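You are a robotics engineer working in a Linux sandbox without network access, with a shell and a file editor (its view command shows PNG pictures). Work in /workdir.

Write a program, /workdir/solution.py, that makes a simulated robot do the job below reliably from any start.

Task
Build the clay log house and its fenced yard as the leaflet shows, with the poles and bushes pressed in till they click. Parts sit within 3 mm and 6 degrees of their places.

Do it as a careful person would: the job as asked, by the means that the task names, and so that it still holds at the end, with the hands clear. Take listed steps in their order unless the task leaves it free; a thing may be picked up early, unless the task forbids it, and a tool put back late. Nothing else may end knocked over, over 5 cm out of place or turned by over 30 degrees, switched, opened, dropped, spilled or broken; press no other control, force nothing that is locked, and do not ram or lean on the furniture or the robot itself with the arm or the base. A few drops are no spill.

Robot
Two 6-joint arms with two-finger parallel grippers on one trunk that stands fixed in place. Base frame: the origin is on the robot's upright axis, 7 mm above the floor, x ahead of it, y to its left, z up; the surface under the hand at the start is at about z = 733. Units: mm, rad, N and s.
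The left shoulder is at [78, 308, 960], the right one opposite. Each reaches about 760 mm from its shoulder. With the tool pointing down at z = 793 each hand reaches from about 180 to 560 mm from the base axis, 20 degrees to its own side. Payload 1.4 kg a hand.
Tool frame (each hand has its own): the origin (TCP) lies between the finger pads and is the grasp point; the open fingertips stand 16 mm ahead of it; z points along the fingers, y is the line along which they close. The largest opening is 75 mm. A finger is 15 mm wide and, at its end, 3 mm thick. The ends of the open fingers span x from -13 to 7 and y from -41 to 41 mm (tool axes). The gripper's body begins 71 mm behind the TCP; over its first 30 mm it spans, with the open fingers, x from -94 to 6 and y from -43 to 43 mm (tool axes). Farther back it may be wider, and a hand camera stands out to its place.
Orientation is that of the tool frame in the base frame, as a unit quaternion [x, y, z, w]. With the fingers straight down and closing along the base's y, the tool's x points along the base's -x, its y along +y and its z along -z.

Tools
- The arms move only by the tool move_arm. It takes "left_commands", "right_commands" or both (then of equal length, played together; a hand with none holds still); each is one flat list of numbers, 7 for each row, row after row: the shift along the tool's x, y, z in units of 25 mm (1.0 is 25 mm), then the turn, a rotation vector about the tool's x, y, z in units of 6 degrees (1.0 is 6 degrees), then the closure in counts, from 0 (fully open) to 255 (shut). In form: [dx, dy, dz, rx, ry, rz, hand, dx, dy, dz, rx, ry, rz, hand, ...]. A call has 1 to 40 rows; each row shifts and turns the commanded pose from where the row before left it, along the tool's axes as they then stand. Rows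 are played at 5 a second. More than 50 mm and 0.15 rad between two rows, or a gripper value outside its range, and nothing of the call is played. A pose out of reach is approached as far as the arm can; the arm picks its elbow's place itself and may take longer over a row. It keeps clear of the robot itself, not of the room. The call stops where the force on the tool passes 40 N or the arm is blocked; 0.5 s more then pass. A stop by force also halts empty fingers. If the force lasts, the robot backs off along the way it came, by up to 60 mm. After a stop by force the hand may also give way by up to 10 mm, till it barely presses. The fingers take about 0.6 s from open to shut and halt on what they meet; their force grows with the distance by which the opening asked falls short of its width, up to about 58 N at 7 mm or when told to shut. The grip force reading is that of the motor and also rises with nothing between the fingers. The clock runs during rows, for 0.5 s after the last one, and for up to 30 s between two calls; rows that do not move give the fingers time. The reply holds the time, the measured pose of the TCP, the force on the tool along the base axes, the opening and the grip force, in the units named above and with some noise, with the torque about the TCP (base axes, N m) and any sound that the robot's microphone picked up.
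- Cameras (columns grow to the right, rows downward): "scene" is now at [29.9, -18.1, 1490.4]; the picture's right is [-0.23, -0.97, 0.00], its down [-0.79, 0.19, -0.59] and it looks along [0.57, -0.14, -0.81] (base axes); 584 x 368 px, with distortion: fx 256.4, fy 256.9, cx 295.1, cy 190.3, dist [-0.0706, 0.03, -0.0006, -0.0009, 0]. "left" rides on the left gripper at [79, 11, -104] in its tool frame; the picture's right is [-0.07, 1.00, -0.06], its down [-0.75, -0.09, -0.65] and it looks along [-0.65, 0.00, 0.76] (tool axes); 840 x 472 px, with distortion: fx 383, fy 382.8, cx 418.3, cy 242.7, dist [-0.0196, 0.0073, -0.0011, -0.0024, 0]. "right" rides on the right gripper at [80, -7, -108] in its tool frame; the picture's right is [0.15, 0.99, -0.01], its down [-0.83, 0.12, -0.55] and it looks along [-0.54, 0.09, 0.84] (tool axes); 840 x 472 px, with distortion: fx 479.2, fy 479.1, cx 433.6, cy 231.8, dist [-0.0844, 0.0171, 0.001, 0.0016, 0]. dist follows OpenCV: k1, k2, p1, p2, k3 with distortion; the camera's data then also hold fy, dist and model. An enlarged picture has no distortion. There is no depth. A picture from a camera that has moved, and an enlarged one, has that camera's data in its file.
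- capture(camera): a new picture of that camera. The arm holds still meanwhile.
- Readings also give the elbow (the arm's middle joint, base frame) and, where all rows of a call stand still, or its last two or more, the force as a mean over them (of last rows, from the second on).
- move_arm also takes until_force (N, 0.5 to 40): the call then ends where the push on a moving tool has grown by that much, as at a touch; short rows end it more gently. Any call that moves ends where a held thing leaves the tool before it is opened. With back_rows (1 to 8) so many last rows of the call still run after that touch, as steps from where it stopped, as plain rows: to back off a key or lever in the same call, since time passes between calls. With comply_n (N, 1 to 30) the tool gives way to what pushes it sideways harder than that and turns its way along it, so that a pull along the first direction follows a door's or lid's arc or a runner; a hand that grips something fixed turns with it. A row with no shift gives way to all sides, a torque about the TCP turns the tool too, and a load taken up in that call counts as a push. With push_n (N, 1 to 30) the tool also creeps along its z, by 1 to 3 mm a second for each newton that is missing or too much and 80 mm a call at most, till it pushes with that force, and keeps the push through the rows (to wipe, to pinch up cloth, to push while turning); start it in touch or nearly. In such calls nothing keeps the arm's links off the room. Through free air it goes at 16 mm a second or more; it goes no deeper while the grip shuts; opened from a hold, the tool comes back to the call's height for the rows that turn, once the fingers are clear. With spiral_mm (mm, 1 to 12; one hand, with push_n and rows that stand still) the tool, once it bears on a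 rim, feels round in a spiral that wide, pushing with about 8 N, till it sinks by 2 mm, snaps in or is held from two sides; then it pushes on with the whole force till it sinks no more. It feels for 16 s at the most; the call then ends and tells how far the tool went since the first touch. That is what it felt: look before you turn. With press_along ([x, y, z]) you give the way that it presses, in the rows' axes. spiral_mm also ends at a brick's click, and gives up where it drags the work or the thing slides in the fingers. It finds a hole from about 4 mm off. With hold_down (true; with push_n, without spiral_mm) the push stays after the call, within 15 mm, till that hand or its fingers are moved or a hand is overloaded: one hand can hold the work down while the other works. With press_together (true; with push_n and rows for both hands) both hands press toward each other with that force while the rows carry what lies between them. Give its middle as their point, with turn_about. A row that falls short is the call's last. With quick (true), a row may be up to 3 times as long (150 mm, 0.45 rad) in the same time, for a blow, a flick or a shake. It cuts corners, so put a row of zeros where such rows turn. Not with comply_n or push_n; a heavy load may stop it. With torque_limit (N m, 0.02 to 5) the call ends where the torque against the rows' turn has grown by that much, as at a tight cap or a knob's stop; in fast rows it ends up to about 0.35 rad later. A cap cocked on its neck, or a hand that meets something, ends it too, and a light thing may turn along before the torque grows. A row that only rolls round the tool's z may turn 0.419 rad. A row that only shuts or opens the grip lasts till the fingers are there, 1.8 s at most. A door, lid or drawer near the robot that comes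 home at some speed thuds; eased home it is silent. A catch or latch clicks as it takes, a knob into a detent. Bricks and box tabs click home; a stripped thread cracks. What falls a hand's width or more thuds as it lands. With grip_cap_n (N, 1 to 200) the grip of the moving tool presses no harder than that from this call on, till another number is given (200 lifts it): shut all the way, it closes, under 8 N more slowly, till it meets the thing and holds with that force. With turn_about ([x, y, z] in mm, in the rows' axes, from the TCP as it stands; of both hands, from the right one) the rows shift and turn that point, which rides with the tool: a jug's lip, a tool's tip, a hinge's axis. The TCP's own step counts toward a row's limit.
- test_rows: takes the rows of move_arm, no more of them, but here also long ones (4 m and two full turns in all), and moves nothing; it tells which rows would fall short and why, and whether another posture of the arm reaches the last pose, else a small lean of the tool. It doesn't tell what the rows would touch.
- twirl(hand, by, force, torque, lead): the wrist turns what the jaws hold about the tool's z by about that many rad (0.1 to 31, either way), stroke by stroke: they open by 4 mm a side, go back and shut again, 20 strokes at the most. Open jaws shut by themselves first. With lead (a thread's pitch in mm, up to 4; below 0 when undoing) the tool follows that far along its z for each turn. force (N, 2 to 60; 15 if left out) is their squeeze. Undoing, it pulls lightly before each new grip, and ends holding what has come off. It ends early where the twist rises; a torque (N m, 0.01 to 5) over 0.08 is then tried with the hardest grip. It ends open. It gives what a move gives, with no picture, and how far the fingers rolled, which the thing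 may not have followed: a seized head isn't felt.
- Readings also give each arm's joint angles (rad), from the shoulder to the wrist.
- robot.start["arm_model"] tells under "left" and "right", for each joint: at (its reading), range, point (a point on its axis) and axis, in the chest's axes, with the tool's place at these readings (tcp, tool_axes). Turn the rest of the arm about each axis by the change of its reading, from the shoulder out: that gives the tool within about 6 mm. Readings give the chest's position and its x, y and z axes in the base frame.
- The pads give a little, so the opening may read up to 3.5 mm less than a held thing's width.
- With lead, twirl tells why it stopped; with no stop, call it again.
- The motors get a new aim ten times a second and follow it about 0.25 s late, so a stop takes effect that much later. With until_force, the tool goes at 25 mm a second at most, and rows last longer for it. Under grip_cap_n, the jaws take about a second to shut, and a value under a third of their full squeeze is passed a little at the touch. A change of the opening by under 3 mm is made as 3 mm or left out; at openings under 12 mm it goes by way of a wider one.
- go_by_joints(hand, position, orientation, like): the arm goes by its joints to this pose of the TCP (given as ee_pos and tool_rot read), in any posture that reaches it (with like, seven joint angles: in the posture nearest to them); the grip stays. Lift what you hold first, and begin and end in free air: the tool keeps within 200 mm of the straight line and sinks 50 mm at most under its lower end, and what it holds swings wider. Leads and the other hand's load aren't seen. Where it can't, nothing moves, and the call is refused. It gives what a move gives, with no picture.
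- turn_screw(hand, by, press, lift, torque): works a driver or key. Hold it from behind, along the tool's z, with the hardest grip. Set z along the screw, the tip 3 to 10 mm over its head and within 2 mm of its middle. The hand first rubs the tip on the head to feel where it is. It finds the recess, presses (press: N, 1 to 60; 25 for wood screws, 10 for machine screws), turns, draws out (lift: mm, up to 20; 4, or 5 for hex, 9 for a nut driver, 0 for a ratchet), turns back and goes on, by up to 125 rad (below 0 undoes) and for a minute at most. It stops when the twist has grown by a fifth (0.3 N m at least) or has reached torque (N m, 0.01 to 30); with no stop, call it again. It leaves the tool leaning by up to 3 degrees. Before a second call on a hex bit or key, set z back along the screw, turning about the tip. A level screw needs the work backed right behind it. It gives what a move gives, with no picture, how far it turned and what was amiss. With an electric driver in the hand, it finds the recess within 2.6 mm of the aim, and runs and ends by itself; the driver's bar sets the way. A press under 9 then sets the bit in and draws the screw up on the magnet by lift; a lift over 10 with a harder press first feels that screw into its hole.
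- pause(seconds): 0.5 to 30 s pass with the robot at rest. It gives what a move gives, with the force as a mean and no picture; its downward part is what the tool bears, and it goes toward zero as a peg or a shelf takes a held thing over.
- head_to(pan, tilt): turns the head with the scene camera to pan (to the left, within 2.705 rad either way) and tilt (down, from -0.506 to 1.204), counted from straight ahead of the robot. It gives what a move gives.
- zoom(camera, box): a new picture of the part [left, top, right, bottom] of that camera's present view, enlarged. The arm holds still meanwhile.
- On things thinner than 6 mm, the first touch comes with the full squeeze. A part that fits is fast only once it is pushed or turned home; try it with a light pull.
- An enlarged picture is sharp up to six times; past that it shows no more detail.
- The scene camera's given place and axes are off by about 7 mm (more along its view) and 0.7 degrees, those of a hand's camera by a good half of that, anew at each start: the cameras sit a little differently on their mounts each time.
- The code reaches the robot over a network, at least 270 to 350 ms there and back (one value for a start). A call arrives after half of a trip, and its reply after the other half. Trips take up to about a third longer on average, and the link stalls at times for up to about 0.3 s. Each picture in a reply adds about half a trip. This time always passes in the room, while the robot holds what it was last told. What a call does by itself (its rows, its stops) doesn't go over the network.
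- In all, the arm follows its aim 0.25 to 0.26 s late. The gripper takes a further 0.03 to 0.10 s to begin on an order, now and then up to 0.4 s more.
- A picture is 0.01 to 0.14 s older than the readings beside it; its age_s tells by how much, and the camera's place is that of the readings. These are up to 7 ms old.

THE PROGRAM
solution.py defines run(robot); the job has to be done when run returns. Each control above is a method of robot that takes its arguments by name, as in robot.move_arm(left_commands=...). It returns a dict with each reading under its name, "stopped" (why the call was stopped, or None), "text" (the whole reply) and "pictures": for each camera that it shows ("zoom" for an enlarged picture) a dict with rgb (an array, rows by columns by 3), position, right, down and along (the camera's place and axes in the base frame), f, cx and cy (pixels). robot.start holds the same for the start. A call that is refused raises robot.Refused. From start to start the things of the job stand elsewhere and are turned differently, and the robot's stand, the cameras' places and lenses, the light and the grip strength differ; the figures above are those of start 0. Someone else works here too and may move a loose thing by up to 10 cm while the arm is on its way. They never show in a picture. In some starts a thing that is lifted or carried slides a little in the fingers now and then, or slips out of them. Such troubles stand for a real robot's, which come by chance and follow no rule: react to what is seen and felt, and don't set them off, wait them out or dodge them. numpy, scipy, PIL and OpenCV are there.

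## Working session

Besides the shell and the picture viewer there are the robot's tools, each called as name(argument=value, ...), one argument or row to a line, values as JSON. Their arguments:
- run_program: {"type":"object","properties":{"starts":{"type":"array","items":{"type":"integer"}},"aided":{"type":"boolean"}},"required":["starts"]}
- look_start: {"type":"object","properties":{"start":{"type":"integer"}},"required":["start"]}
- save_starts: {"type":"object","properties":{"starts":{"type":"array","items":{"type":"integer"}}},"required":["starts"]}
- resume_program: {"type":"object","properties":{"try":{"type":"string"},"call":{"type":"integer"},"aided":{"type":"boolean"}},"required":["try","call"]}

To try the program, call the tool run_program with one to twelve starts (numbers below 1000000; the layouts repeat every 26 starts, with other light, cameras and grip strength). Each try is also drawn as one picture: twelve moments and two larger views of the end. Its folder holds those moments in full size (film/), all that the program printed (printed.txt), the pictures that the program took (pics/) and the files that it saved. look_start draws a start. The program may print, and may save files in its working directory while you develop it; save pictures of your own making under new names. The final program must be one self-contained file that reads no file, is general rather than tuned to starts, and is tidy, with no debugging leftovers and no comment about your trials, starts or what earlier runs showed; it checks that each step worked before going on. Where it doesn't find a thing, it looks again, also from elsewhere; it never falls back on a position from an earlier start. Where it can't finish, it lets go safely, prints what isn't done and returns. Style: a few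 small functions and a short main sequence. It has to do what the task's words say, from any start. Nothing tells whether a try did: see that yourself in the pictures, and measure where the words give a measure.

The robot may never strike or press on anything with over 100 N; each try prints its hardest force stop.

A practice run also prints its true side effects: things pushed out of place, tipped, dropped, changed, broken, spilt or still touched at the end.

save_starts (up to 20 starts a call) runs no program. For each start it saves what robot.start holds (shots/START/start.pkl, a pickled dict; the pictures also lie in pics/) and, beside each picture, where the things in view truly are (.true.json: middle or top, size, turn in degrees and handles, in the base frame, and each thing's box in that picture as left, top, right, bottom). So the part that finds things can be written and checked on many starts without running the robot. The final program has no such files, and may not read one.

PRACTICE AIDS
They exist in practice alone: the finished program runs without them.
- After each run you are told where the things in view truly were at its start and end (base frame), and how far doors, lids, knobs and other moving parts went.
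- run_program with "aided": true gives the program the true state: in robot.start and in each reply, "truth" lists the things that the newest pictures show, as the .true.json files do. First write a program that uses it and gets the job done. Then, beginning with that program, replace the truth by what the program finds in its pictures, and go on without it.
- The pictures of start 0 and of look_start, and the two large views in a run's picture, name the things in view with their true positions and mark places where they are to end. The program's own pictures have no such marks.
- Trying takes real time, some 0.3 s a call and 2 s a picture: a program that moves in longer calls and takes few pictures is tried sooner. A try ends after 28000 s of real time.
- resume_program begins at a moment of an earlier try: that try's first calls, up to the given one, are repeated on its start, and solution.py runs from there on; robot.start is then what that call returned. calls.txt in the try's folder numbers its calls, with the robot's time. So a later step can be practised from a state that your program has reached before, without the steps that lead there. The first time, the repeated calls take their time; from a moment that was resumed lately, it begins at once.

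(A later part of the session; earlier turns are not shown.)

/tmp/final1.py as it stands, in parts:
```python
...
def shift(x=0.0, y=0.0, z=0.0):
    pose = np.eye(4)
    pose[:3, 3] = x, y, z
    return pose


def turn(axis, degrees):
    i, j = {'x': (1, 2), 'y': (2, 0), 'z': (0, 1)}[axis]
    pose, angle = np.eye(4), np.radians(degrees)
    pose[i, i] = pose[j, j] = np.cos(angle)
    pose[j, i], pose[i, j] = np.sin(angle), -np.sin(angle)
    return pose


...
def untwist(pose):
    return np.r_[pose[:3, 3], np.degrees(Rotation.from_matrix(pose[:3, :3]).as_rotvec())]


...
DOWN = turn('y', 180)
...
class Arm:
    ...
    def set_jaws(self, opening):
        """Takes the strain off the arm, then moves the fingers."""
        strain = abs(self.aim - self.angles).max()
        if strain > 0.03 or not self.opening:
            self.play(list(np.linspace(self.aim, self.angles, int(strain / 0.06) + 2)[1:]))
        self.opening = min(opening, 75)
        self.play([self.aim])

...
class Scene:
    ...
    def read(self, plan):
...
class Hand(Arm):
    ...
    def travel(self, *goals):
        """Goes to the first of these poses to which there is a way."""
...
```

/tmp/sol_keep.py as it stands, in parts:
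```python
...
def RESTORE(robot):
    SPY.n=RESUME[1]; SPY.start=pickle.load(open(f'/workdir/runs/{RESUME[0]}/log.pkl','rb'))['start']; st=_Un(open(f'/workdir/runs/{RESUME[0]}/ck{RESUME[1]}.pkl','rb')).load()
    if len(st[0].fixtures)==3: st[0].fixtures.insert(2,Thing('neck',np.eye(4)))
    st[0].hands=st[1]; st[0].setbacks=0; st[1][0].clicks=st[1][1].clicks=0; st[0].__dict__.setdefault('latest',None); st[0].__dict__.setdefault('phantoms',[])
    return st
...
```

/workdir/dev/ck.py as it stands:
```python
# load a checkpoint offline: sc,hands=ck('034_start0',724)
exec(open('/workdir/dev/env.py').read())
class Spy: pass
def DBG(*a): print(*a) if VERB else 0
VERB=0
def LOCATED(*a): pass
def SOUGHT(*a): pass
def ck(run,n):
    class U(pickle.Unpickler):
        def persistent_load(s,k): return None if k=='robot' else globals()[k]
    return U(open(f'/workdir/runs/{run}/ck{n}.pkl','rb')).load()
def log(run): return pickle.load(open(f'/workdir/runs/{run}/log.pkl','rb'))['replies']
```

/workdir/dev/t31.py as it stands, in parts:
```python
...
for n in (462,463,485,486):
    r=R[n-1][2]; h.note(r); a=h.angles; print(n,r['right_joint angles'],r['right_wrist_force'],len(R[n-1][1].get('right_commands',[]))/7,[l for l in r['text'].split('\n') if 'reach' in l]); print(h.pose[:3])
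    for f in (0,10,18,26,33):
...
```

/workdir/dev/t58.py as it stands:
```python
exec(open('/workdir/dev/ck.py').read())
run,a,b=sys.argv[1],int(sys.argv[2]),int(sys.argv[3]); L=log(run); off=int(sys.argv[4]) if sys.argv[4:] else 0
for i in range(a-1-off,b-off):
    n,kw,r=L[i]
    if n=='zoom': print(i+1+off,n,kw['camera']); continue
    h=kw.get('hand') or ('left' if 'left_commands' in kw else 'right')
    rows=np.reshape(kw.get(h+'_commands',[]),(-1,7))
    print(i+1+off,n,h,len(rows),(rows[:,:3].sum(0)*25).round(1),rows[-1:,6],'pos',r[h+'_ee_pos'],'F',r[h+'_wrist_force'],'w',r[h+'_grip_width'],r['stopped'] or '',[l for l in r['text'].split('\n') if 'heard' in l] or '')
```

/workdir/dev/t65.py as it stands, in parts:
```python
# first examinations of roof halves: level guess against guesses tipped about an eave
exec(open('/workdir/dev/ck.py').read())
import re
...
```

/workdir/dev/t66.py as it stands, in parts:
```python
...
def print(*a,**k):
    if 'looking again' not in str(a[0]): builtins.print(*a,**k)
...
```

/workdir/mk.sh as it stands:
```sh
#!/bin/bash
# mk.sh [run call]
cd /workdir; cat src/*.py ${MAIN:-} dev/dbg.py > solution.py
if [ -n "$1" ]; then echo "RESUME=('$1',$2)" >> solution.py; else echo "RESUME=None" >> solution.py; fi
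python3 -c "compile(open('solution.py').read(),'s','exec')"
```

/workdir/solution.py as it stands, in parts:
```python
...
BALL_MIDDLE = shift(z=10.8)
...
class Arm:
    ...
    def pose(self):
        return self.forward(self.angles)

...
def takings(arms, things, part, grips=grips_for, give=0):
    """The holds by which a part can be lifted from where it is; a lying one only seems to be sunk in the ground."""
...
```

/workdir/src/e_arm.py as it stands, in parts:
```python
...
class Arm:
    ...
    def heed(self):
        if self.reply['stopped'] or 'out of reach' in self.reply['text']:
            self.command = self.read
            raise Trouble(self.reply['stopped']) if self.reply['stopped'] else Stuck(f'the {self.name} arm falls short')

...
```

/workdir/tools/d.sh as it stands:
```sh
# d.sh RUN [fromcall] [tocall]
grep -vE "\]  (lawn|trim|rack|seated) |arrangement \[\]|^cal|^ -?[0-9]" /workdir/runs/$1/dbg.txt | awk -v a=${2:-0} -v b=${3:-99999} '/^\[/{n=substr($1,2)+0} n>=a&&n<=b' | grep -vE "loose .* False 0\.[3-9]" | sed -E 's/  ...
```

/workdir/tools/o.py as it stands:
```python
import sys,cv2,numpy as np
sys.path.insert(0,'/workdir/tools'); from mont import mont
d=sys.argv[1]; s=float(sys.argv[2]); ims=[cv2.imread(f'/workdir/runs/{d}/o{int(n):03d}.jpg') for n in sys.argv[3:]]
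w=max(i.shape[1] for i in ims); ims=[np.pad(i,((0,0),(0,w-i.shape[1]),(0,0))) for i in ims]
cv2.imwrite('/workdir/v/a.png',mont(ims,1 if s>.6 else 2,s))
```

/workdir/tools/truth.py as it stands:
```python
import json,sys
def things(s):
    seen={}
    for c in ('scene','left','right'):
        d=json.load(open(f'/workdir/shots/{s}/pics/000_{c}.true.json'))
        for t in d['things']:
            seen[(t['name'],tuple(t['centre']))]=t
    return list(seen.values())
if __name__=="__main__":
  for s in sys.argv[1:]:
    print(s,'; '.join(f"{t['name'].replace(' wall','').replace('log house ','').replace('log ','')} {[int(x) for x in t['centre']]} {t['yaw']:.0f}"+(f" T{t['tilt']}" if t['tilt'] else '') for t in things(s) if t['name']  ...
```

run_program(
  starts=[204,208],
)

```text
start 204: the program ran to its end; ended at 1344 s after 925 calls; force stops 0; side effects: none; picture: runs/067_start204/film.png
truly, at the start (base frame, mm): log house lawn middle [528.0, 47.0, 787.0], turned -103.0 degrees; lower side wall middle [491.0, 417.0, 771.0], turned 74.0 degrees; lower side wall middle [452.0, 286.0, 771.0], turned 74.0 degrees; doorway wall middle [741.0, 365.0, 766.0], turned -96.0 degrees; plain end wall middle [508.0, 270.0, 771.0], turned 74.0 degrees; window wall middle [602.0, 384.0, 767.0], turned 73.0 degrees; window wall middle [564.0, 253.0, 767.0], turned 74.0 degrees; log gable middle [658.0, 367.0, 785.0], turned 74.0 degrees; log gable middle [614.0, 222.0, 785.0], turned 74.0 degrees; plank door middle [439.0, -384.0, 770.0], turned 77.0 degrees; ridge beam middle [395.0, -341.0, 765.0], turned 74.0 degrees; roof half middle [538.0, -207.0, 791.0], turned 78.0 degrees; roof half middle [546.0, -357.0, 786.0], turned -5.0 degrees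; long fence middle [492.0, -199.0, 774.0], turned 74.0 degrees; long fence middle [463.0, -300.0, 774.0], turned 74.0 degrees; short fence middle [445.0, -167.0, 774.0], turned 74.0 degrees
truly, at the end (base frame, mm): log house lawn middle [357.0, -10.0, 787.0], turned -95.0 degrees; lower side wall middle [391.0, -56.0, 784.0], turned -6.0 degrees; lower side wall middle [399.0, 29.0, 784.0], turned -5.0 degrees; doorway wall middle [362.0, -10.0, 784.0], turned 85.0 degrees; plain end wall middle [427.0, -16.0, 784.0], turned -95.0 degrees; window wall middle [478.0, 382.0, 767.0], turned 72.0 degrees; window wall middle [440.0, 253.0, 767.0], turned 73.0 degrees; log gable middle [534.0, 367.0, 785.0], turned 73.0 degrees; log gable middle [491.0, 222.0, 785.0], turned 74.0 degrees; plank door middle [362.0, -11.0, 775.0], turned -95.0 degrees; ridge beam middle [359.0, -336.0, 766.0], turned 74.0 degrees; roof half middle [270.0, -488.0, 780.0], turned 90.0 degrees; roof half middle [504.0, -52.0, 780.0], turned 89.0 degrees; long fence middle [337.0, -90.0, 779.0], turned -6.0 degrees; long fence middle [353.0, 72.0, 779.0], turned -6.0 degrees; short fence middle [268.0, -44.0, 779.0], turned 85.0 degrees
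the right arm falls short; looking again
no bush is in sight; looking again
the right arm falls short; looking again
no bush is in sight; looking again
the right arm falls short; looking again
no bush is in sight; looking again
the right arm falls short; looking again
no bush is in sight; looking again
the right arm falls short; looking again
no bush is in sight; looking again
Not built: bush, pole, pole, window wall, window wall, gable, gable, beam, roof half, roof half
real s 1505 cpu 407

start 208: the program ran to its end; ended at 2015 s after 1188 calls; force stops 2, the hardest at 40 N; side effects: none; picture: runs/067_start208/film.png
truly, at the start (base frame, mm): log house lawn middle [484.0, -78.0, 786.0], turned -102.0 degrees; lower side wall middle [561.0, -435.0, 770.0], turned -91.0 degrees; lower side wall middle [446.0, -298.0, 770.0], turned -91.0 degrees; doorway wall middle [464.0, 363.0, 765.0], turned 7.0 degrees; plain end wall middle [504.0, -299.0, 770.0], turned -91.0 degrees; window wall middle [445.0, -434.0, 766.0], turned -91.0 degrees; window wall middle [562.0, -299.0, 766.0], turned -91.0 degrees; log gable middle [387.0, -433.0, 784.0], turned -89.0 degrees; log gable middle [388.0, -297.0, 784.0], turned 89.0 degrees; plank door middle [520.0, 302.0, 769.0], turned -93.0 degrees; ridge beam middle [212.0, -451.0, 752.0], turned -20.0 degrees; roof half middle [451.0, 119.0, 792.0], turned -102.0 degrees; roof half middle [468.0, 266.0, 792.0], turned -97.0 degrees; long fence middle [511.0, 109.0, 773.0], turned -93.0 degrees; long fence middle [516.0, 214.0, 773.0], turned -93.0 degrees; short fence middle [565.0, 89.0, 773.0], turned -93.0 degrees
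truly, at the end (base frame, mm): log house lawn middle [358.0, 7.0, 786.0], turned -114.0 degrees; lower side wall middle [374.0, -47.0, 783.0], turned -24.0 degrees; lower side wall middle [409.0, 29.0, 783.0], turned 156.0 degrees; doorway wall middle [361.0, 4.0, 783.0], turned -115.0 degrees; plain end wall middle [422.0, -23.0, 783.0], turned -114.0 degrees; window wall middle [375.0, -48.0, 815.0], turned -24.0 degrees; window wall middle [410.0, 29.0, 815.0], turned -25.0 degrees; log gable middle [362.0, 4.0, 833.0], turned 65.0 degrees; log gable middle [422.0, -23.0, 833.0], turned 65.0 degrees; ridge beam middle [212.0, -451.0, 752.0], turned -20.0 degrees; roof half middle [293.0, 387.0, 779.0], turned -119.0 degrees; roof half middle [257.0, 213.0, 779.0], turned -89.0 degrees; long fence middle [313.0, -63.0, 778.0], turned 156.0 degrees; long fence middle [380.0, 86.0, 778.0], turned -25.0 degrees; short fence middle [297.0, 82.0, 778.0], turned 66.0 degrees; short fence middle [261.0, 3.0, 778.0], turned 66.0 degrees
the fingers miss the beam; looking again
the fingers miss the beam; looking again
the fingers miss the beam; looking again
the fingers miss the beam; looking again
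the fingers miss the beam; looking again
stopped in row 3 (right hand): the force on the tool passed its limit at 40 N (the readings are from after the stop); the commanded pose is now the measured one; looking again
the fingers miss the beam; looking again
the fingers miss the beam; looking again
stopped in row 3 (right hand): the force on the tool passed its limit at 40 N (the readings are from after the stop); the commanded pose is now the measured one; looking again
the fingers miss the beam; looking again
Not built: beam, roof half, roof half
real s 2204 cpu 529
```

```bash
cd /workdir; W=170 bash tools/d.sh 067_start204 | grep -n "TROUBLE\|surveyed\|=====\|loose bush" | head -50; echo; W=170 bash tools/d.sh 067_start208 | grep "TROUBLE\|surveyed\|beam" | head -70
```

```text
2:[64] loose bush False 0.29 [193.9 -296.1 764 ]
3:[64] surveyed; missing [] wall [586 -14.4]
6:[64] ===== drag lawn [-179.1 -48.5] left dowel [-179.1 -48.5]
10:[87] ===== drag wall rack [-90 0] left lower side wall [-90 0.]
14:[119] loose bush False 0.19 [193.9 -296.3 764.3]
15:[119] surveyed; missing [] wall [586 -14.4]
17:[119] ===== lower side wall
28:[147] ===== lower side wall
38:[175] ===== door
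48:[203] ===== doorway wall
65:[250] ===== plain end wall
75:[280] ===== short fence
85:[307] ===== short fence
95:[339] ===== long fence
105:[367] ===== long fence
125:[415] ===== bush
144:[491] ===== bush
146:[498] TROUBLE Stuck('the right arm falls short') heed < play < slide < lower < grasp < take < fetch < place_part | 
150:[520] loose bush False 0.08 [194 -296.1 764.1]
151:[520] loose bush True 0.09 [337.5 -5.5 766.9]
152:[520] surveyed; missing ['bush'] wall [586 -14.4]
153:[530] loose bush True 0.07 [497.7 -333.9 767.6]
154:[541] loose bush True 0.07 [337.2 -9.5 766.4]
155:[546] loose bush True 0.13 [241.1 -522.4 767.5]
156:[551] loose bush True 0.06 [191.6 336.7 767 ]
158:[552] ===== aside roof half
168:[571] ===== drag yard rack [-20 0] right pole [-20 0.]
172:[600] loose bush False 0.07 [194.3 -296 764 ]
173:[600] loose bush True 0.09 [266.3 -2.3 765.5]
174:[600] surveyed; missing ['bush'] wall [586 -14.4]
175:[600] TROUBLE Lost('no bush is in sight') next_move < <lambda> < fetch < place_part | 
177:[614] loose bush False 0.22 [194.3 -295.9 764 ]
178:[614] surveyed; missing [] wall [586 -14.4]
180:[619] TROUBLE Stuck('the right arm falls short') heed < play < slide < lower < grasp < take < fetch < place_part | 
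184:[640] loose bush False 0.08 [194 -296 763.9]
185:[640] loose bush True 0.1 [266.4 -2.7 765.6]
186:[640] surveyed; missing ['bush'] wall [586 -14.4]
187:[650] loose bush True 0.1 [337.1 -3.3 767.3]
188:[661] loose bush True 0.09 [309.5 1.4 768.2]
189:[666] loose bush True 0.16 [241.3 -522 767.1]
190:[671] loose bush True 0.03 [94.5 493.8 768.6]
191:[672] TROUBLE Lost('no bush is in sight') next_move < <lambda> < fetch < place_part | 
193:[686] loose bush False 0.25 [194 -296 764.]
194:[686] surveyed; missing [] wall [586 -14.4]
196:[691] TROUBLE Stuck('the right arm falls short') heed < play < slide < lower < grasp < take < fetch < place_part | 
200:[712] loose bush False 0.07 [194 -295.9 763.8]
201:[712] loose bush True 0.09 [267.1 -2.6 765.2]
202:[712] surveyed; missing ['bush'] wall [586 -14.4]
203:[722] loose bush True 0.09 [497.4 -67.6 767.6]
204:[733] loose bush True 0.08 [309.9 1.9 768.8]

[64] loose beam False 0.28 [204.4 -444.7 757.9]
[64] surveyed; missing [] wall [474 -9.1]
[138] loose beam False 0.27 [204.5 -444.7 757.8]
[138] surveyed; missing [] wall [474 -9.1]
[165] loose beam False 0.25 [338.2 -451.1 759.1]
[165] surveyed; missing [] wall [474 -9.1]
[771] ===== beam
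[778] located #72 beam 0.29 [0.8 2.2 3 -0 -1.4 1.6] 0.30 0.30 0.21 0.16 
[785] TROUBLE Lost('the fingers miss the beam') grasp < take < fetch < place_part | 
[795] sought #73 beam 0.31 [344.6 -464.6 739.9 -7.6 -3.5 87.7] 
[810] surveyed; missing [] wall [474 -9.1]
[814] located #74 beam 0.34 [1.2 -21.1 6.4 0.2 1.4 0 ] 0.11 0.40 0.10 0.44 
[822] TROUBLE Lost('the fingers miss the beam') grasp < take < fetch < place_part | 
[842] loose beam False 0.24 [333.3 -450.7 757.7]
[842] surveyed; missing [] wall [474 -9.1]
[846] located #75 beam 0.25 [-6.3 -10.7 5.7 0.1 1 -0.2] 0.22 0.29 0.26 0.29 
[856] TROUBLE Lost('the fingers miss the beam') grasp < take < fetch < place_part | 
[866] sought #76 beam 0.33 [364.3 -438.8 760.6 -0.3 -1.4 90 ] 
[881] surveyed; missing [] wall [474 -9.1]
[886] located #77 beam 0.44 [-2.8 2.1 3.5 0.1 1.1 -0.9] 0.46 0.46 0.31 0.50 
[889] TROUBLE Lost('the fingers miss the beam') grasp < take < fetch < place_part | 
[909] loose beam False 0.23 [332.9 -451.9 758.3]
[909] surveyed; missing [] wall [474 -9.1]
[915] located #78 beam 0.3 [1 1 3.2 0 -0.5 0.2] 0.31 0.30 0.31 0.30 
[923] TROUBLE Lost('the fingers miss the beam') grasp < take < fetch < place_part | 
[933] sought #79 beam 0.27 [340.2 -453.1 744.5 9.1 12.8 85.7] 
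[935] sought #80 beam 0.42 [374.4 -431.4 749.6 -0.5 -0 -91 ] 
[950] surveyed; missing [] wall [474 -9.1]
[954] located #81 beam 0.55 [-1 2.6 0.5 -0.1 -0 -0.1] 0.56 0.55 0.48 0.55 
[956] TROUBLE Trouble('stopped in row 3 (right hand): the force on the tool passed its limit at 40 N (the readings are from after the stop); the commanded pose is now the
[964] sought #82 beam 0.43 [372.3 -439.2 756.2 -0.2 -0.5 -91.4] 
[979] surveyed; missing [] wall [474 -9.1]
[979] ===== nudge beam [-8.7 -49.2]
[995] sought #83 beam 0.37 [372.2 -433.2 754.6 -0.9 2.5 87.3] 
[995] ===== nudge beam [-8.7 -49.2]
[1011] sought #84 beam 0.27 [385.1 -431.8 741.9 -8.7 8.5 -90.7] 
[1013] sought #85 beam 0.36 [449 -515.2 751.1 -5.2 1.8 -0.8] 
[1017] located #86 beam 0.23 [-0.5 -1.1 1.9 0 0.1 0.3] 0.23 0.25 0.18 0.21 
[1025] TROUBLE Lost('the fingers miss the beam') grasp < take < fetch < place_part | 
[1045] loose beam False 0.2 [334 -453.2 759.8]
[1045] surveyed; missing [] wall [474 -9.1]
[1051] located #87 beam 0.3 [2.3 1 2.7 0 -0.6 0.9] 0.30 0.30 0.30 0.30 
[1059] TROUBLE Lost('the fingers miss the beam') grasp < take < fetch < place_part | 
[1069] sought #88 beam 0.24 [346.6 -464 744 -10.7 -9.7 89.3] 
[1071] sought #89 beam 0.29 [363.4 -440.4 755.8 2.6 3.5 89.3] 
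[1086] surveyed; missing [] wall [474 -9.1]
[1086] ===== nudge beam [-8.7 -49.2]
[1102] sought #90 beam 0.32 [375.2 -435.9 753.1 3.3 6.5 87.7] 
[1102] ===== nudge beam [-25 43.3]
[1118] sought #91 beam 0.24 [388 -446.1 741.2 11.2 17.4 82.9] 
[1120] sought #92 beam 0.35 [436 -429.9 754.7 -1 -0.3 -91.7] 
[1120] ===== nudge beam [-47 17.1]
[1136] sought #93 beam 0.46 [369 -439.4 757.4 -0.5 0.6 87.9] 
[1140] located #94 beam 0.47 [8.4 -2.7 -3.6 -0.2 0.7 -0.2] 0.43 0.43 0.36 0.50 
[1143] TROUBLE Trouble('stopped in row 3 (right hand): the force on the tool passed its limit at 40 N (the readings are from after the stop); the commanded pose is now th
[1151] sought #95 beam 0.33 [364.3 -434.3 761.1 5.2 -8.9 -93.5] 
[1166] surveyed; missing [] wall [474 -9.1]
[1172] located #96 beam 0.41 [2.3 7 -11 -0.7 2.1 1.5] 0.39 0.37 0.38 0.53 
[1182] TROUBLE Lost('the fingers miss the beam') grasp < take < fetch < place_part | 
```

```bash
cd /workdir && python3 - <<'EOF'
import cv2,numpy as np
ims=[cv2.imread(f'runs/067_start208/s{n}.jpg')[380:730,950:1450] for n in (138,165,842)]
cv2.imwrite('v/b.png',np.hstack(ims))
EOF
python3 tools/o.py 067_start208 0.45 72 73 74 77 81 86; python3 dev/t58.py 067_start204 491 499 | cut -c1-300; W=200 bash tools/d.sh 067_start204 491 520
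```

```text
491 move_arm right 1 [ 0. -0.  0.] [0.] pos [314.9, 36.8, 836.9] F [0.9, 0.9, -1.7] w 74.9  
492 zoom right
493 go_by_joints right 0 [0. 0. 0.] [] pos [339.2, 66.4, 973.7] F [-0.4, -1.1, -2.6] w 74.9  
494 go_by_joints right 0 [0. 0. 0.] [] pos [243.5, -296.7, 944.8] F [4.1, 0.6, 0.7] w 74.9  
495 go_by_joints right 0 [0. 0. 0.] [] pos [206.5, -297.8, 824.6] F [-0.5, -0.6, 2.0] w 74.9  
496 zoom right
497 move_arm right 4 [ 5.1 -5.9  4.5] [0.] pos [194.6, -306.2, 821.9] F [4.5, -0.4, -2.1] w 74.9  
498 move_arm right 3 [-11.9   1.5  21. ] [126.] pos [194.4, -306.0, 821.9] F [1.8, 0.2, -1.0] w 38.0  
499 move_arm right 1 [ 0. -0.  0.] [78.] pos [194.4, -306.0, 821.9] F [1.1, -0.5, -1.7] w 51.8  
[491] SEAT bush 
ckpt 491
[491] ===== bush
[496] located #43 bush 0.6 [-3.4 2.5 -3.5 22.1 -2.8 0 ] 0.00 0.53 
[498] TROUBLE Stuck('the right arm falls short') heed < play < slide < lower < grasp < take < fetch < place_part | 
ckpt 498
[505] sought #44 bush 0 [181.6 -295.3 754.7 12.9 50.6 -26.7] 
[506] sought #45 bush 0 [181.6 -295.3 754.7 12.9 50.6 -26.7] 
[520] loose bush False 0.08 [194 -296.1 764.1]
[520] loose bush True 0.09 [337.5 -5.5 766.9]
[520] surveyed; missing ['bush'] wall [586 -14.4]
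```

View /workdir/v/b.png

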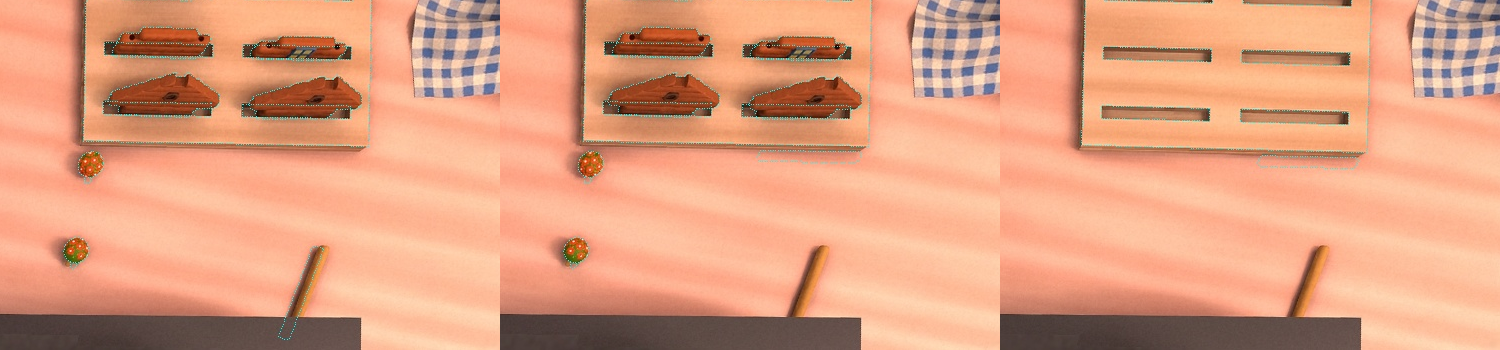

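View /workdir/v/a.png

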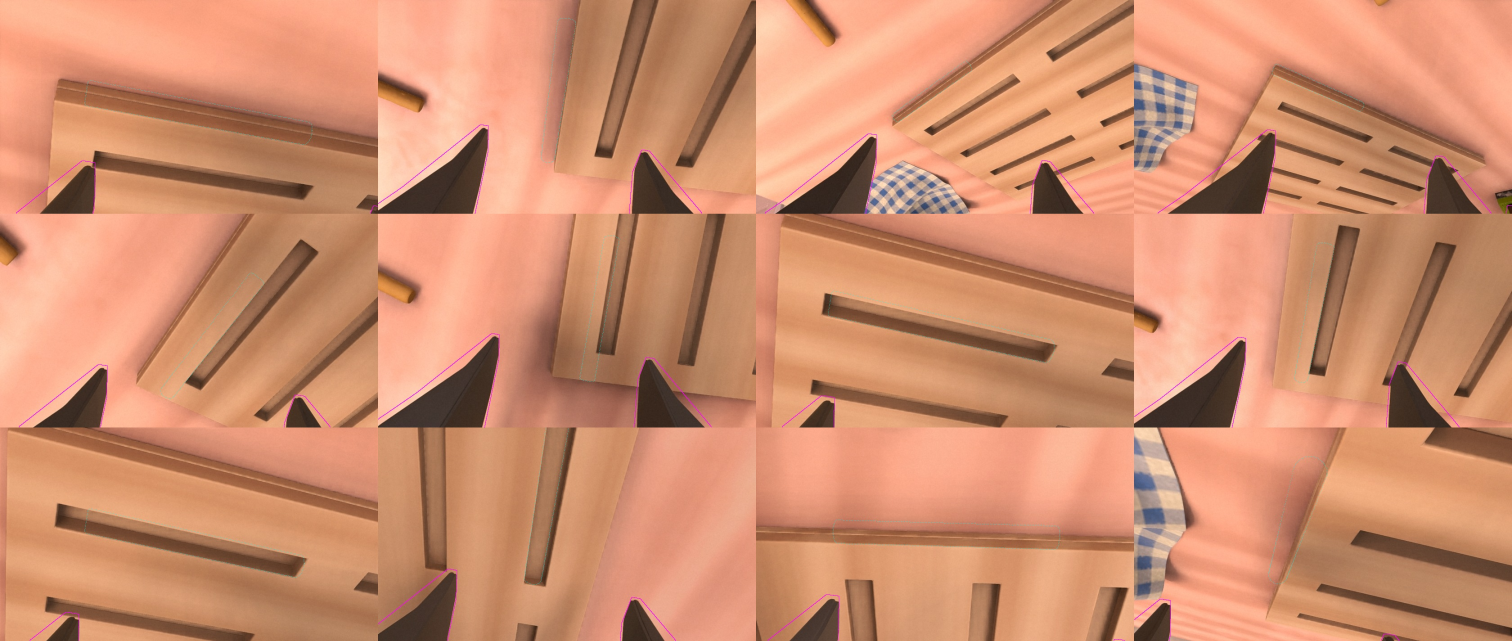

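```bash
cd /workdir && cat dev/env.py; cat > dev/t62.py <<'EOF'
exec(open('/workdir/dev/ck.py').read())
L=log('067_start204')
for i,(n,kw,r) in enumerate(L):
    if 'out of reach' in r.get('text',''):
        print(i+1,n,r['text'][:420].replace('\n',' / '))
        R=Rotation.from_quat(r['right_tool_rot']).as_matrix(); print(r['right_ee_pos'],R.round(2).T.tolist(),r['right_joint angles'])
EOF
python3 dev/t62.py; python3 tools/o.py 067_start204 0.45 43 44 45
```

```text
import glob,pickle,time,sys,os
for f in sorted(glob.glob('/workdir/src/*.py')): exec(compile(open(f).read(),f,'exec'))
sys.path.insert(0,'/workdir/tools'); from geo import loadpics,bgr,mont
np.set_printoptions(precision=2, suppress=True, linewidth=200)
class RB:
    def __init__(s,start): s.start=start
def mkarms(s=0):
    rb=RB(pickle.load(open(f'/workdir/shots/{s}/start.pkl','rb'))); return [Hand(rb,n) for n in ('left','right')]
class Replay:
    class Refused(Exception): pass
    def __init__(s,d):
        s.D=pickle.load(open(d+'/log.pkl','rb')); s.start=s.D['start']; s.n=0
        s.files=[f for f in sorted(glob.glob(d+'/pics/*.png'),key=lambda f:int(os.path.basename(f).split('_')[0])) if not os.path.basename(f).startswith('000_')]; s.k=0
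    def __getattr__(s,name):
        def call(**kw):
            n,k,r=s.D['replies'][s.n]
            if name=='go_by_joints' and n!=name: raise s.Refused()
            assert n==name,(s.n,n,name); s.n+=1
            for p in r.get('pictures',{}).values(): p['rgb']=bgr(cv2.imread(s.files[s.k])); s.k+=1
            return r
        return call
from truth import things
KIND={'log gable':'gable','plank door':'door','ridge beam':'beam','corner pole':'pole','rose bush':'bush'}
def truthparts(s,lawn):
    th=things(s); t=[t for t in th if 'lawn' in t['name']][0]; W=lawn@inv(shift(*np.array(t['centre'])-[0,0,21])@turn('z',t['yaw'])); out=[]
    for t in th:
        k=KIND.get(t['name'],t['name'])
        if k not in SHAPES: continue
        P=np.vstack([p for v in SHAPES[k].values() for p in v]); c=(P.max(0)+P.min(0))/2
        out.append((k,W@shift(*t['centre'])@turn('z',t['yaw']-(90 if k=='roof half' else 0))@shift(*-c),t['tilt']))
    return out
def mkview(d): return View(d['rgb'],d['lens'],d['pose'])
def draw(im,view,kind,pose,col=(255,255,0),s=1):
    pts=view.project(outline(view,kind,pose,1.5/view.scale(pose[:3,3])/s*2)[0])
    for p in ((pts+.5)*s-.5).round().astype(int):
        if 0<=p[1]<im.shape[0] and 0<=p[0]<im.shape[1]: im[p[1],p[0]]=col
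class O: pass
def mkscene(s):
    d=pickle.load(open(f'/workdir/dev/sc{s}.pkl','rb')); l=Lawn.__new__(Lawn); l.kind='lawn'; l.pose=d['lawn']; sc=Scene(None,[],l)
    sc.parts=[Thing(p['kind'],p['pose']) for p in d['parts']]; sc.racks=[Thing(p['kind'],p['pose']) for p in d['racks']]
    W={0:shift(500,468,sc.height)@turn('z',-10),10:shift(500,522,sc.height),2:shift(500,570,sc.height)@turn('z',-7),8:shift(500,530,sc.height)@turn('z',-12),13:shift(500,450,sc.height)@turn('z',-13)}.get(s,d['wall'])
    sc.fixtures.append(Thing('room wall',W)); sc.paper=d['paper']; sc.plan=mkview(d['plan'])
    sc.plan.hide(all_pieces(sc.house+sc.racks)); sc.table=table_top(sc.plan); rs=np.random.RandomState(s)
    for p in sc.parts:
        if p.kind=='bush': c=(p.pose@BALL_MIDDLE)[:3,3]; p.pose=shift(*c[:2],sc.support(c))@turn('z',rs.uniform(0,360))@ball_lying()
    return sc
498 move_arm time_s: 739.9 / left_ee_pos: [331.9, 296.6, 1193.5] / left_tool_rot: [0.004, 0.907, -0.01, 0.42] / left_wrist_force: [-0.1, 0.6, -2.2] / left_torque: [-0.02, -0.06, -0.07] / left_grip_width: 74.7 / left_gripper_force: 0.0 / left_joint angles: [-0.002, -0.333, 0.0, 1.389, 1.22, 1.548, 0.0] / left_elbow: [-5.9, 299.9, 1208.9] / right_ee_pos: [194.4, -306.0, 821.9] / right_tool_rot: [0.227, 0.92, 0.056, -0.314] / right_wrist_force: [1.8, 0.2
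[194.4, -306.0, 821.9] [[-0.7, 0.38, 0.6], [0.45, 0.89, -0.04], [-0.55, 0.25, -0.8]] [-0.244, 0.536, 0.0, 2.189, 1.058, 1.466, 0.204]
619 move_arm time_s: 921.4 / left_ee_pos: [327.7, 299.6, 1191.9] / left_tool_rot: [-0.006, 0.91, -0.005, 0.415] / left_wrist_force: [-0.8, 1.4, -1.9] / left_torque: [0.05, 0.02, 0.06] / left_grip_width: 74.7 / left_gripper_force: 0.2 / left_joint angles: [-0.005, -0.339, 0.0, 1.389, 1.236, 1.564, 0.012] / left_elbow: [-7.9, 300.1, 1209.0] / right_ee_pos: [193.8, -304.9, 822.7] / right_tool_rot: [0.224, 0.922, 0.054, -0.311] / right_wrist_force: [1.9, 
[193.8, -304.9, 822.7] [[-0.71, 0.38, 0.6], [0.45, 0.89, -0.04], [-0.55, 0.24, -0.8]] [-0.236, 0.525, 0.0, 2.196, 1.054, 1.466, 0.206]
691 move_arm time_s: 1024.9 / left_ee_pos: [328.0, 299.4, 1192.5] / left_tool_rot: [-0.007, 0.91, -0.006, 0.415] / left_wrist_force: [0.3, -0.2, -0.7] / left_torque: [0.02, 0.03, 0.01] / left_grip_width: 74.7 / left_gripper_force: 0.0 / left_joint angles: [-0.007, -0.337, 0.0, 1.386, 1.236, 1.559, 0.014] / left_elbow: [-7.0, 299.9, 1208.9] / right_ee_pos: [193.7, -304.1, 822.1] / right_tool_rot: [0.224, 0.921, 0.054, -0.314] / right_wrist_force: [1.7,
[193.7, -304.1, 822.1] [[-0.7, 0.38, 0.6], [0.45, 0.89, -0.04], [-0.55, 0.24, -0.8]] [-0.234, 0.534, 0.0, 2.192, 1.058, 1.464, 0.209]
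763 move_arm time_s: 1126.2 / left_ee_pos: [326.9, 299.4, 1192.2] / left_tool_rot: [-0.007, 0.91, -0.007, 0.415] / left_wrist_force: [-1.8, 0.4, -3.5] / left_torque: [-0.01, 0.03, 0.06] / left_grip_width: 74.7 / left_gripper_force: 0.1 / left_joint angles: [-0.007, -0.34, 0.0, 1.389, 1.236, 1.56, 0.014] / left_elbow: [-7.9, 299.0, 1209.1] / right_ee_pos: [193.8, -303.0, 821.7] / right_tool_rot: [0.226, 0.921, 0.057, -0.313] / right_wrist_force: [1.2, 
[193.8, -303.0, 821.7] [[-0.7, 0.38, 0.6], [0.45, 0.89, -0.04], [-0.55, 0.25, -0.8]] [-0.234, 0.534, 0.0, 2.196, 1.052, 1.457, 0.209]
868 move_arm time_s: 1278.7 / left_ee_pos: [331.0, 299.4, 1201.1] / left_tool_rot: [-0.007, 0.902, -0.007, 0.432] / left_wrist_force: [-1.2, -0.6, -0.3] / left_torque: [0.01, -0.07, 0.0] / left_grip_width: 74.3 / left_gripper_force: 0.1 / left_joint angles: [-0.007, -0.342, 0.0, 1.375, 1.215, 1.56, 0.012] / left_elbow: [-8.2, 299.9, 1209.0] / right_ee_pos: [194.7, -304.1, 822.0] / right_tool_rot: [0.223, 0.921, 0.056, -0.316] / right_wrist_force: [2.5
[194.7, -304.1, 822.0] [[-0.7, 0.38, 0.61], [0.45, 0.89, -0.04], [-0.56, 0.24, -0.79]] [-0.234, 0.538, 0.0, 2.187, 1.061, 1.461, 0.208]
```

View /workdir/v/a.png

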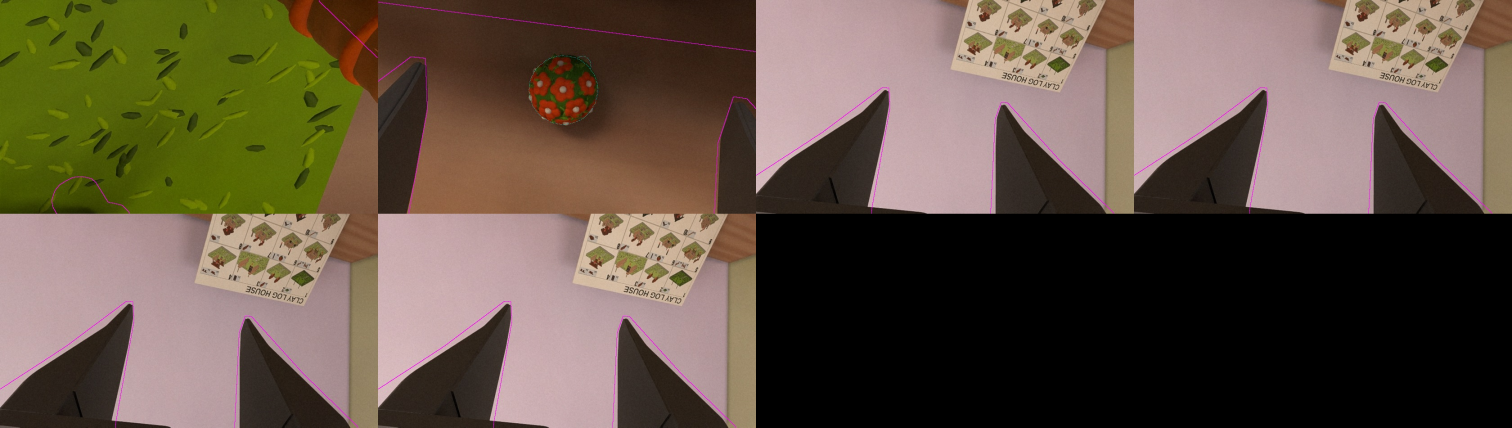

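```bash
cd /workdir && cat > dev/t62.py <<'EOF'
exec(open('/workdir/dev/ck.py').read())
L=log('067_start204')
print(L[497][2]['text'][700:])
sc,hands=ck('067_start204',498)
b=[p for p in sc.parts if p.kind=='bush'][0]; print(b.pose,(b.pose@BALL_MIDDLE)[:3,3],sc.height)
h=hands[1]; print(h.shoulder,np.degrees(h.offsets),h.pose[:3,3],h.read[:3,3])
for g in (grips_for,any_grips):
    T=takings(hands,sc.things,b,g); print(len(T))
    for t in T[:14]:
        tool=t.pose@t.grip.pose; print(round(t.cost,1),t.arm.name,tool[:3,3],tool[:3,2],tool[:3,1],t.grip.opening)
EOF
python3 dev/t62.py; grep -l "test_rows" dev/*.py runs/*/solution.py | head
```

```text
d meet the robot's body; short by 10.0 mm and 0.017 rad)
right joints allow a turn about the tool's z of: [1.92, -2.443]
chest position: [-0.0, 0.0, 960.1]
chest axes: [[1.0, 0.0, 0.0], [0.0, 1.0, 0.0], [0.0, 0.0, 1.0]]
head pan, tilt: [0.0, 1.049]
[[   0.54    0.48    0.69  181.59]
 [  -0.3     0.88   -0.38 -295.28]
 [  -0.78   -0.      0.62  754.71]
 [   0.      0.      0.      1.  ]] [ 189.02 -299.35  761.41] 748.2772934789092
[  58.96 -300.61  960.2 ] [-0.53  0.37 -0.09 -0.01 -1.37 -0.9 ] [ 194.06 -304.68  821.88] [ 193.36 -306.61  822.1 ]
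0
0
runs/006_start12/solution.py
```

```bash
cd /workdir && cat > /tmp/probe.py <<'EOF'

def run(robot):
    scene, hands = RESTORE(robot)
    h = hands[1]; out = []
    h.travel(shift(300, -300, 900) @ DOWN)
    for opening in (75, 30, 0):
        h.set_jaws(opening)
        for z in (772, 822):
            for yaw, pitch, lean in [(0, 0, 0), (0, 20, 0), (0, 38, 0), (0, 53, 0), (30, 20, 0), (30, 38, 0), (60, 20, 0), (60, 38, 0),
                                     (90, 0, 0), (90, 0, 20), (90, 0, 35), (90, 0, 47), (90, 30, 20), (90, 30, 35), (90, -20, 20)]:
                start = shift(290, -300, z) @ turn('y', lean) @ turn('z', yaw) @ turn('y', pitch) @ DOWN
                poses = [h.command, start, shift(x=-170) @ start]
                steps = [untwist(inv(a) @ b) for a, b in zip(poses, poses[1:])]
                rows = [[*s[:3] / 25, *s[3:] / 6, round(255 * (1 - opening / 75))] for s in steps]
                try: t = robot.test_rows(right_commands=np.ravel(rows).tolist())['text']
                except robot.Refused as e: t = 'REFUSED ' + str(e)
                out.append((opening, z, yaw, pitch, lean, start, t))
    pickle.dump(out, open('probe.pkl', 'wb'))
    print(out[1][-1])
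EOF
MAIN=/tmp/probe.py ./mk.sh 067_start204 600; ls runs/067_start204/ck*
```

```text
runs/067_start204/ck119.pkl
runs/067_start204/ck147.pkl
runs/067_start204/ck175.pkl
runs/067_start204/ck203.pkl
runs/067_start204/ck250.pkl
runs/067_start204/ck280.pkl
runs/067_start204/ck307.pkl
runs/067_start204/ck339.pkl
runs/067_start204/ck367.pkl
runs/067_start204/ck415.pkl
runs/067_start204/ck491.pkl
runs/067_start204/ck498.pkl
runs/067_start204/ck600.pkl
runs/067_start204/ck619.pkl
runs/067_start204/ck64.pkl
runs/067_start204/ck672.pkl
runs/067_start204/ck691.pkl
runs/067_start204/ck744.pkl
runs/067_start204/ck763.pkl
runs/067_start204/ck849.pkl
runs/067_start204/ck868.pkl
runs/067_start204/ck921.pkl
```

resume_program(
  try="067_start204",
  call=600,
)

```text
start 204: the program ran to its end; ended at 900 s after 94 calls; force stops 0; side effects: none; picture: runs/068_start204/film.png
truly, at the start (base frame, mm): log house lawn middle [528.0, 47.0, 787.0], turned -103.0 degrees; lower side wall middle [491.0, 417.0, 771.0], turned 74.0 degrees; lower side wall middle [452.0, 286.0, 771.0], turned 74.0 degrees; doorway wall middle [741.0, 365.0, 766.0], turned -96.0 degrees; plain end wall middle [508.0, 270.0, 771.0], turned 74.0 degrees; window wall middle [602.0, 384.0, 767.0], turned 73.0 degrees; window wall middle [564.0, 253.0, 767.0], turned 74.0 degrees; log gable middle [658.0, 367.0, 785.0], turned 74.0 degrees; log gable middle [614.0, 222.0, 785.0], turned 74.0 degrees; plank door middle [439.0, -384.0, 770.0], turned 77.0 degrees; ridge beam middle [395.0, -341.0, 765.0], turned 74.0 degrees; roof half middle [538.0, -207.0, 791.0], turned 78.0 degrees; roof half middle [546.0, -357.0, 786.0], turned -5.0 degrees; long fence middle [492.0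, -199.0, 774.0], turned 74.0 degrees; long fence middle [463.0, -300.0, 774.0], turned 74.0 degrees; short fence middle [445.0, -167.0, 774.0], turned 74.0 degrees
truly, at the end (base frame, mm): log house lawn middle [357.0, -10.0, 787.0], turned -95.0 degrees; lower side wall middle [391.0, -56.0, 784.0], turned -6.0 degrees; lower side wall middle [399.0, 29.0, 784.0], turned -5.0 degrees; doorway wall middle [362.0, -10.0, 784.0], turned 85.0 degrees; plain end wall middle [427.0, -16.0, 784.0], turned -95.0 degrees; window wall middle [518.0, 384.0, 767.0], turned 72.0 degrees; window wall middle [477.0, 254.0, 767.0], turned 73.0 degrees; log gable middle [573.0, 366.0, 785.0], turned 72.0 degrees; log gable middle [528.0, 222.0, 785.0], turned 73.0 degrees; plank door middle [362.0, -11.0, 775.0], turned -95.0 degrees; ridge beam middle [360.0, -336.0, 766.0], turned 74.0 degrees; roof half middle [270.0, -488.0, 780.0], turned 90.0 degrees; roof half middle [502.0, -53.0, 780.0], turned 89.0 degrees; long fence middle [337.0, -90.0, 779.0], turned -6.0 degrees; long fence middle [353.0, 72.0, 779.0], turned -6.0 degrees; short fence middle [268.0, -44.0, 779.0], turned 85.0 degrees
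right hand would fall short: row 2 (row 2: the arm would meet the robot's body; short by 44.0 mm and 0.0 rad; no clear posture reaches the last pose from here)
real s 26 cpu 1
```

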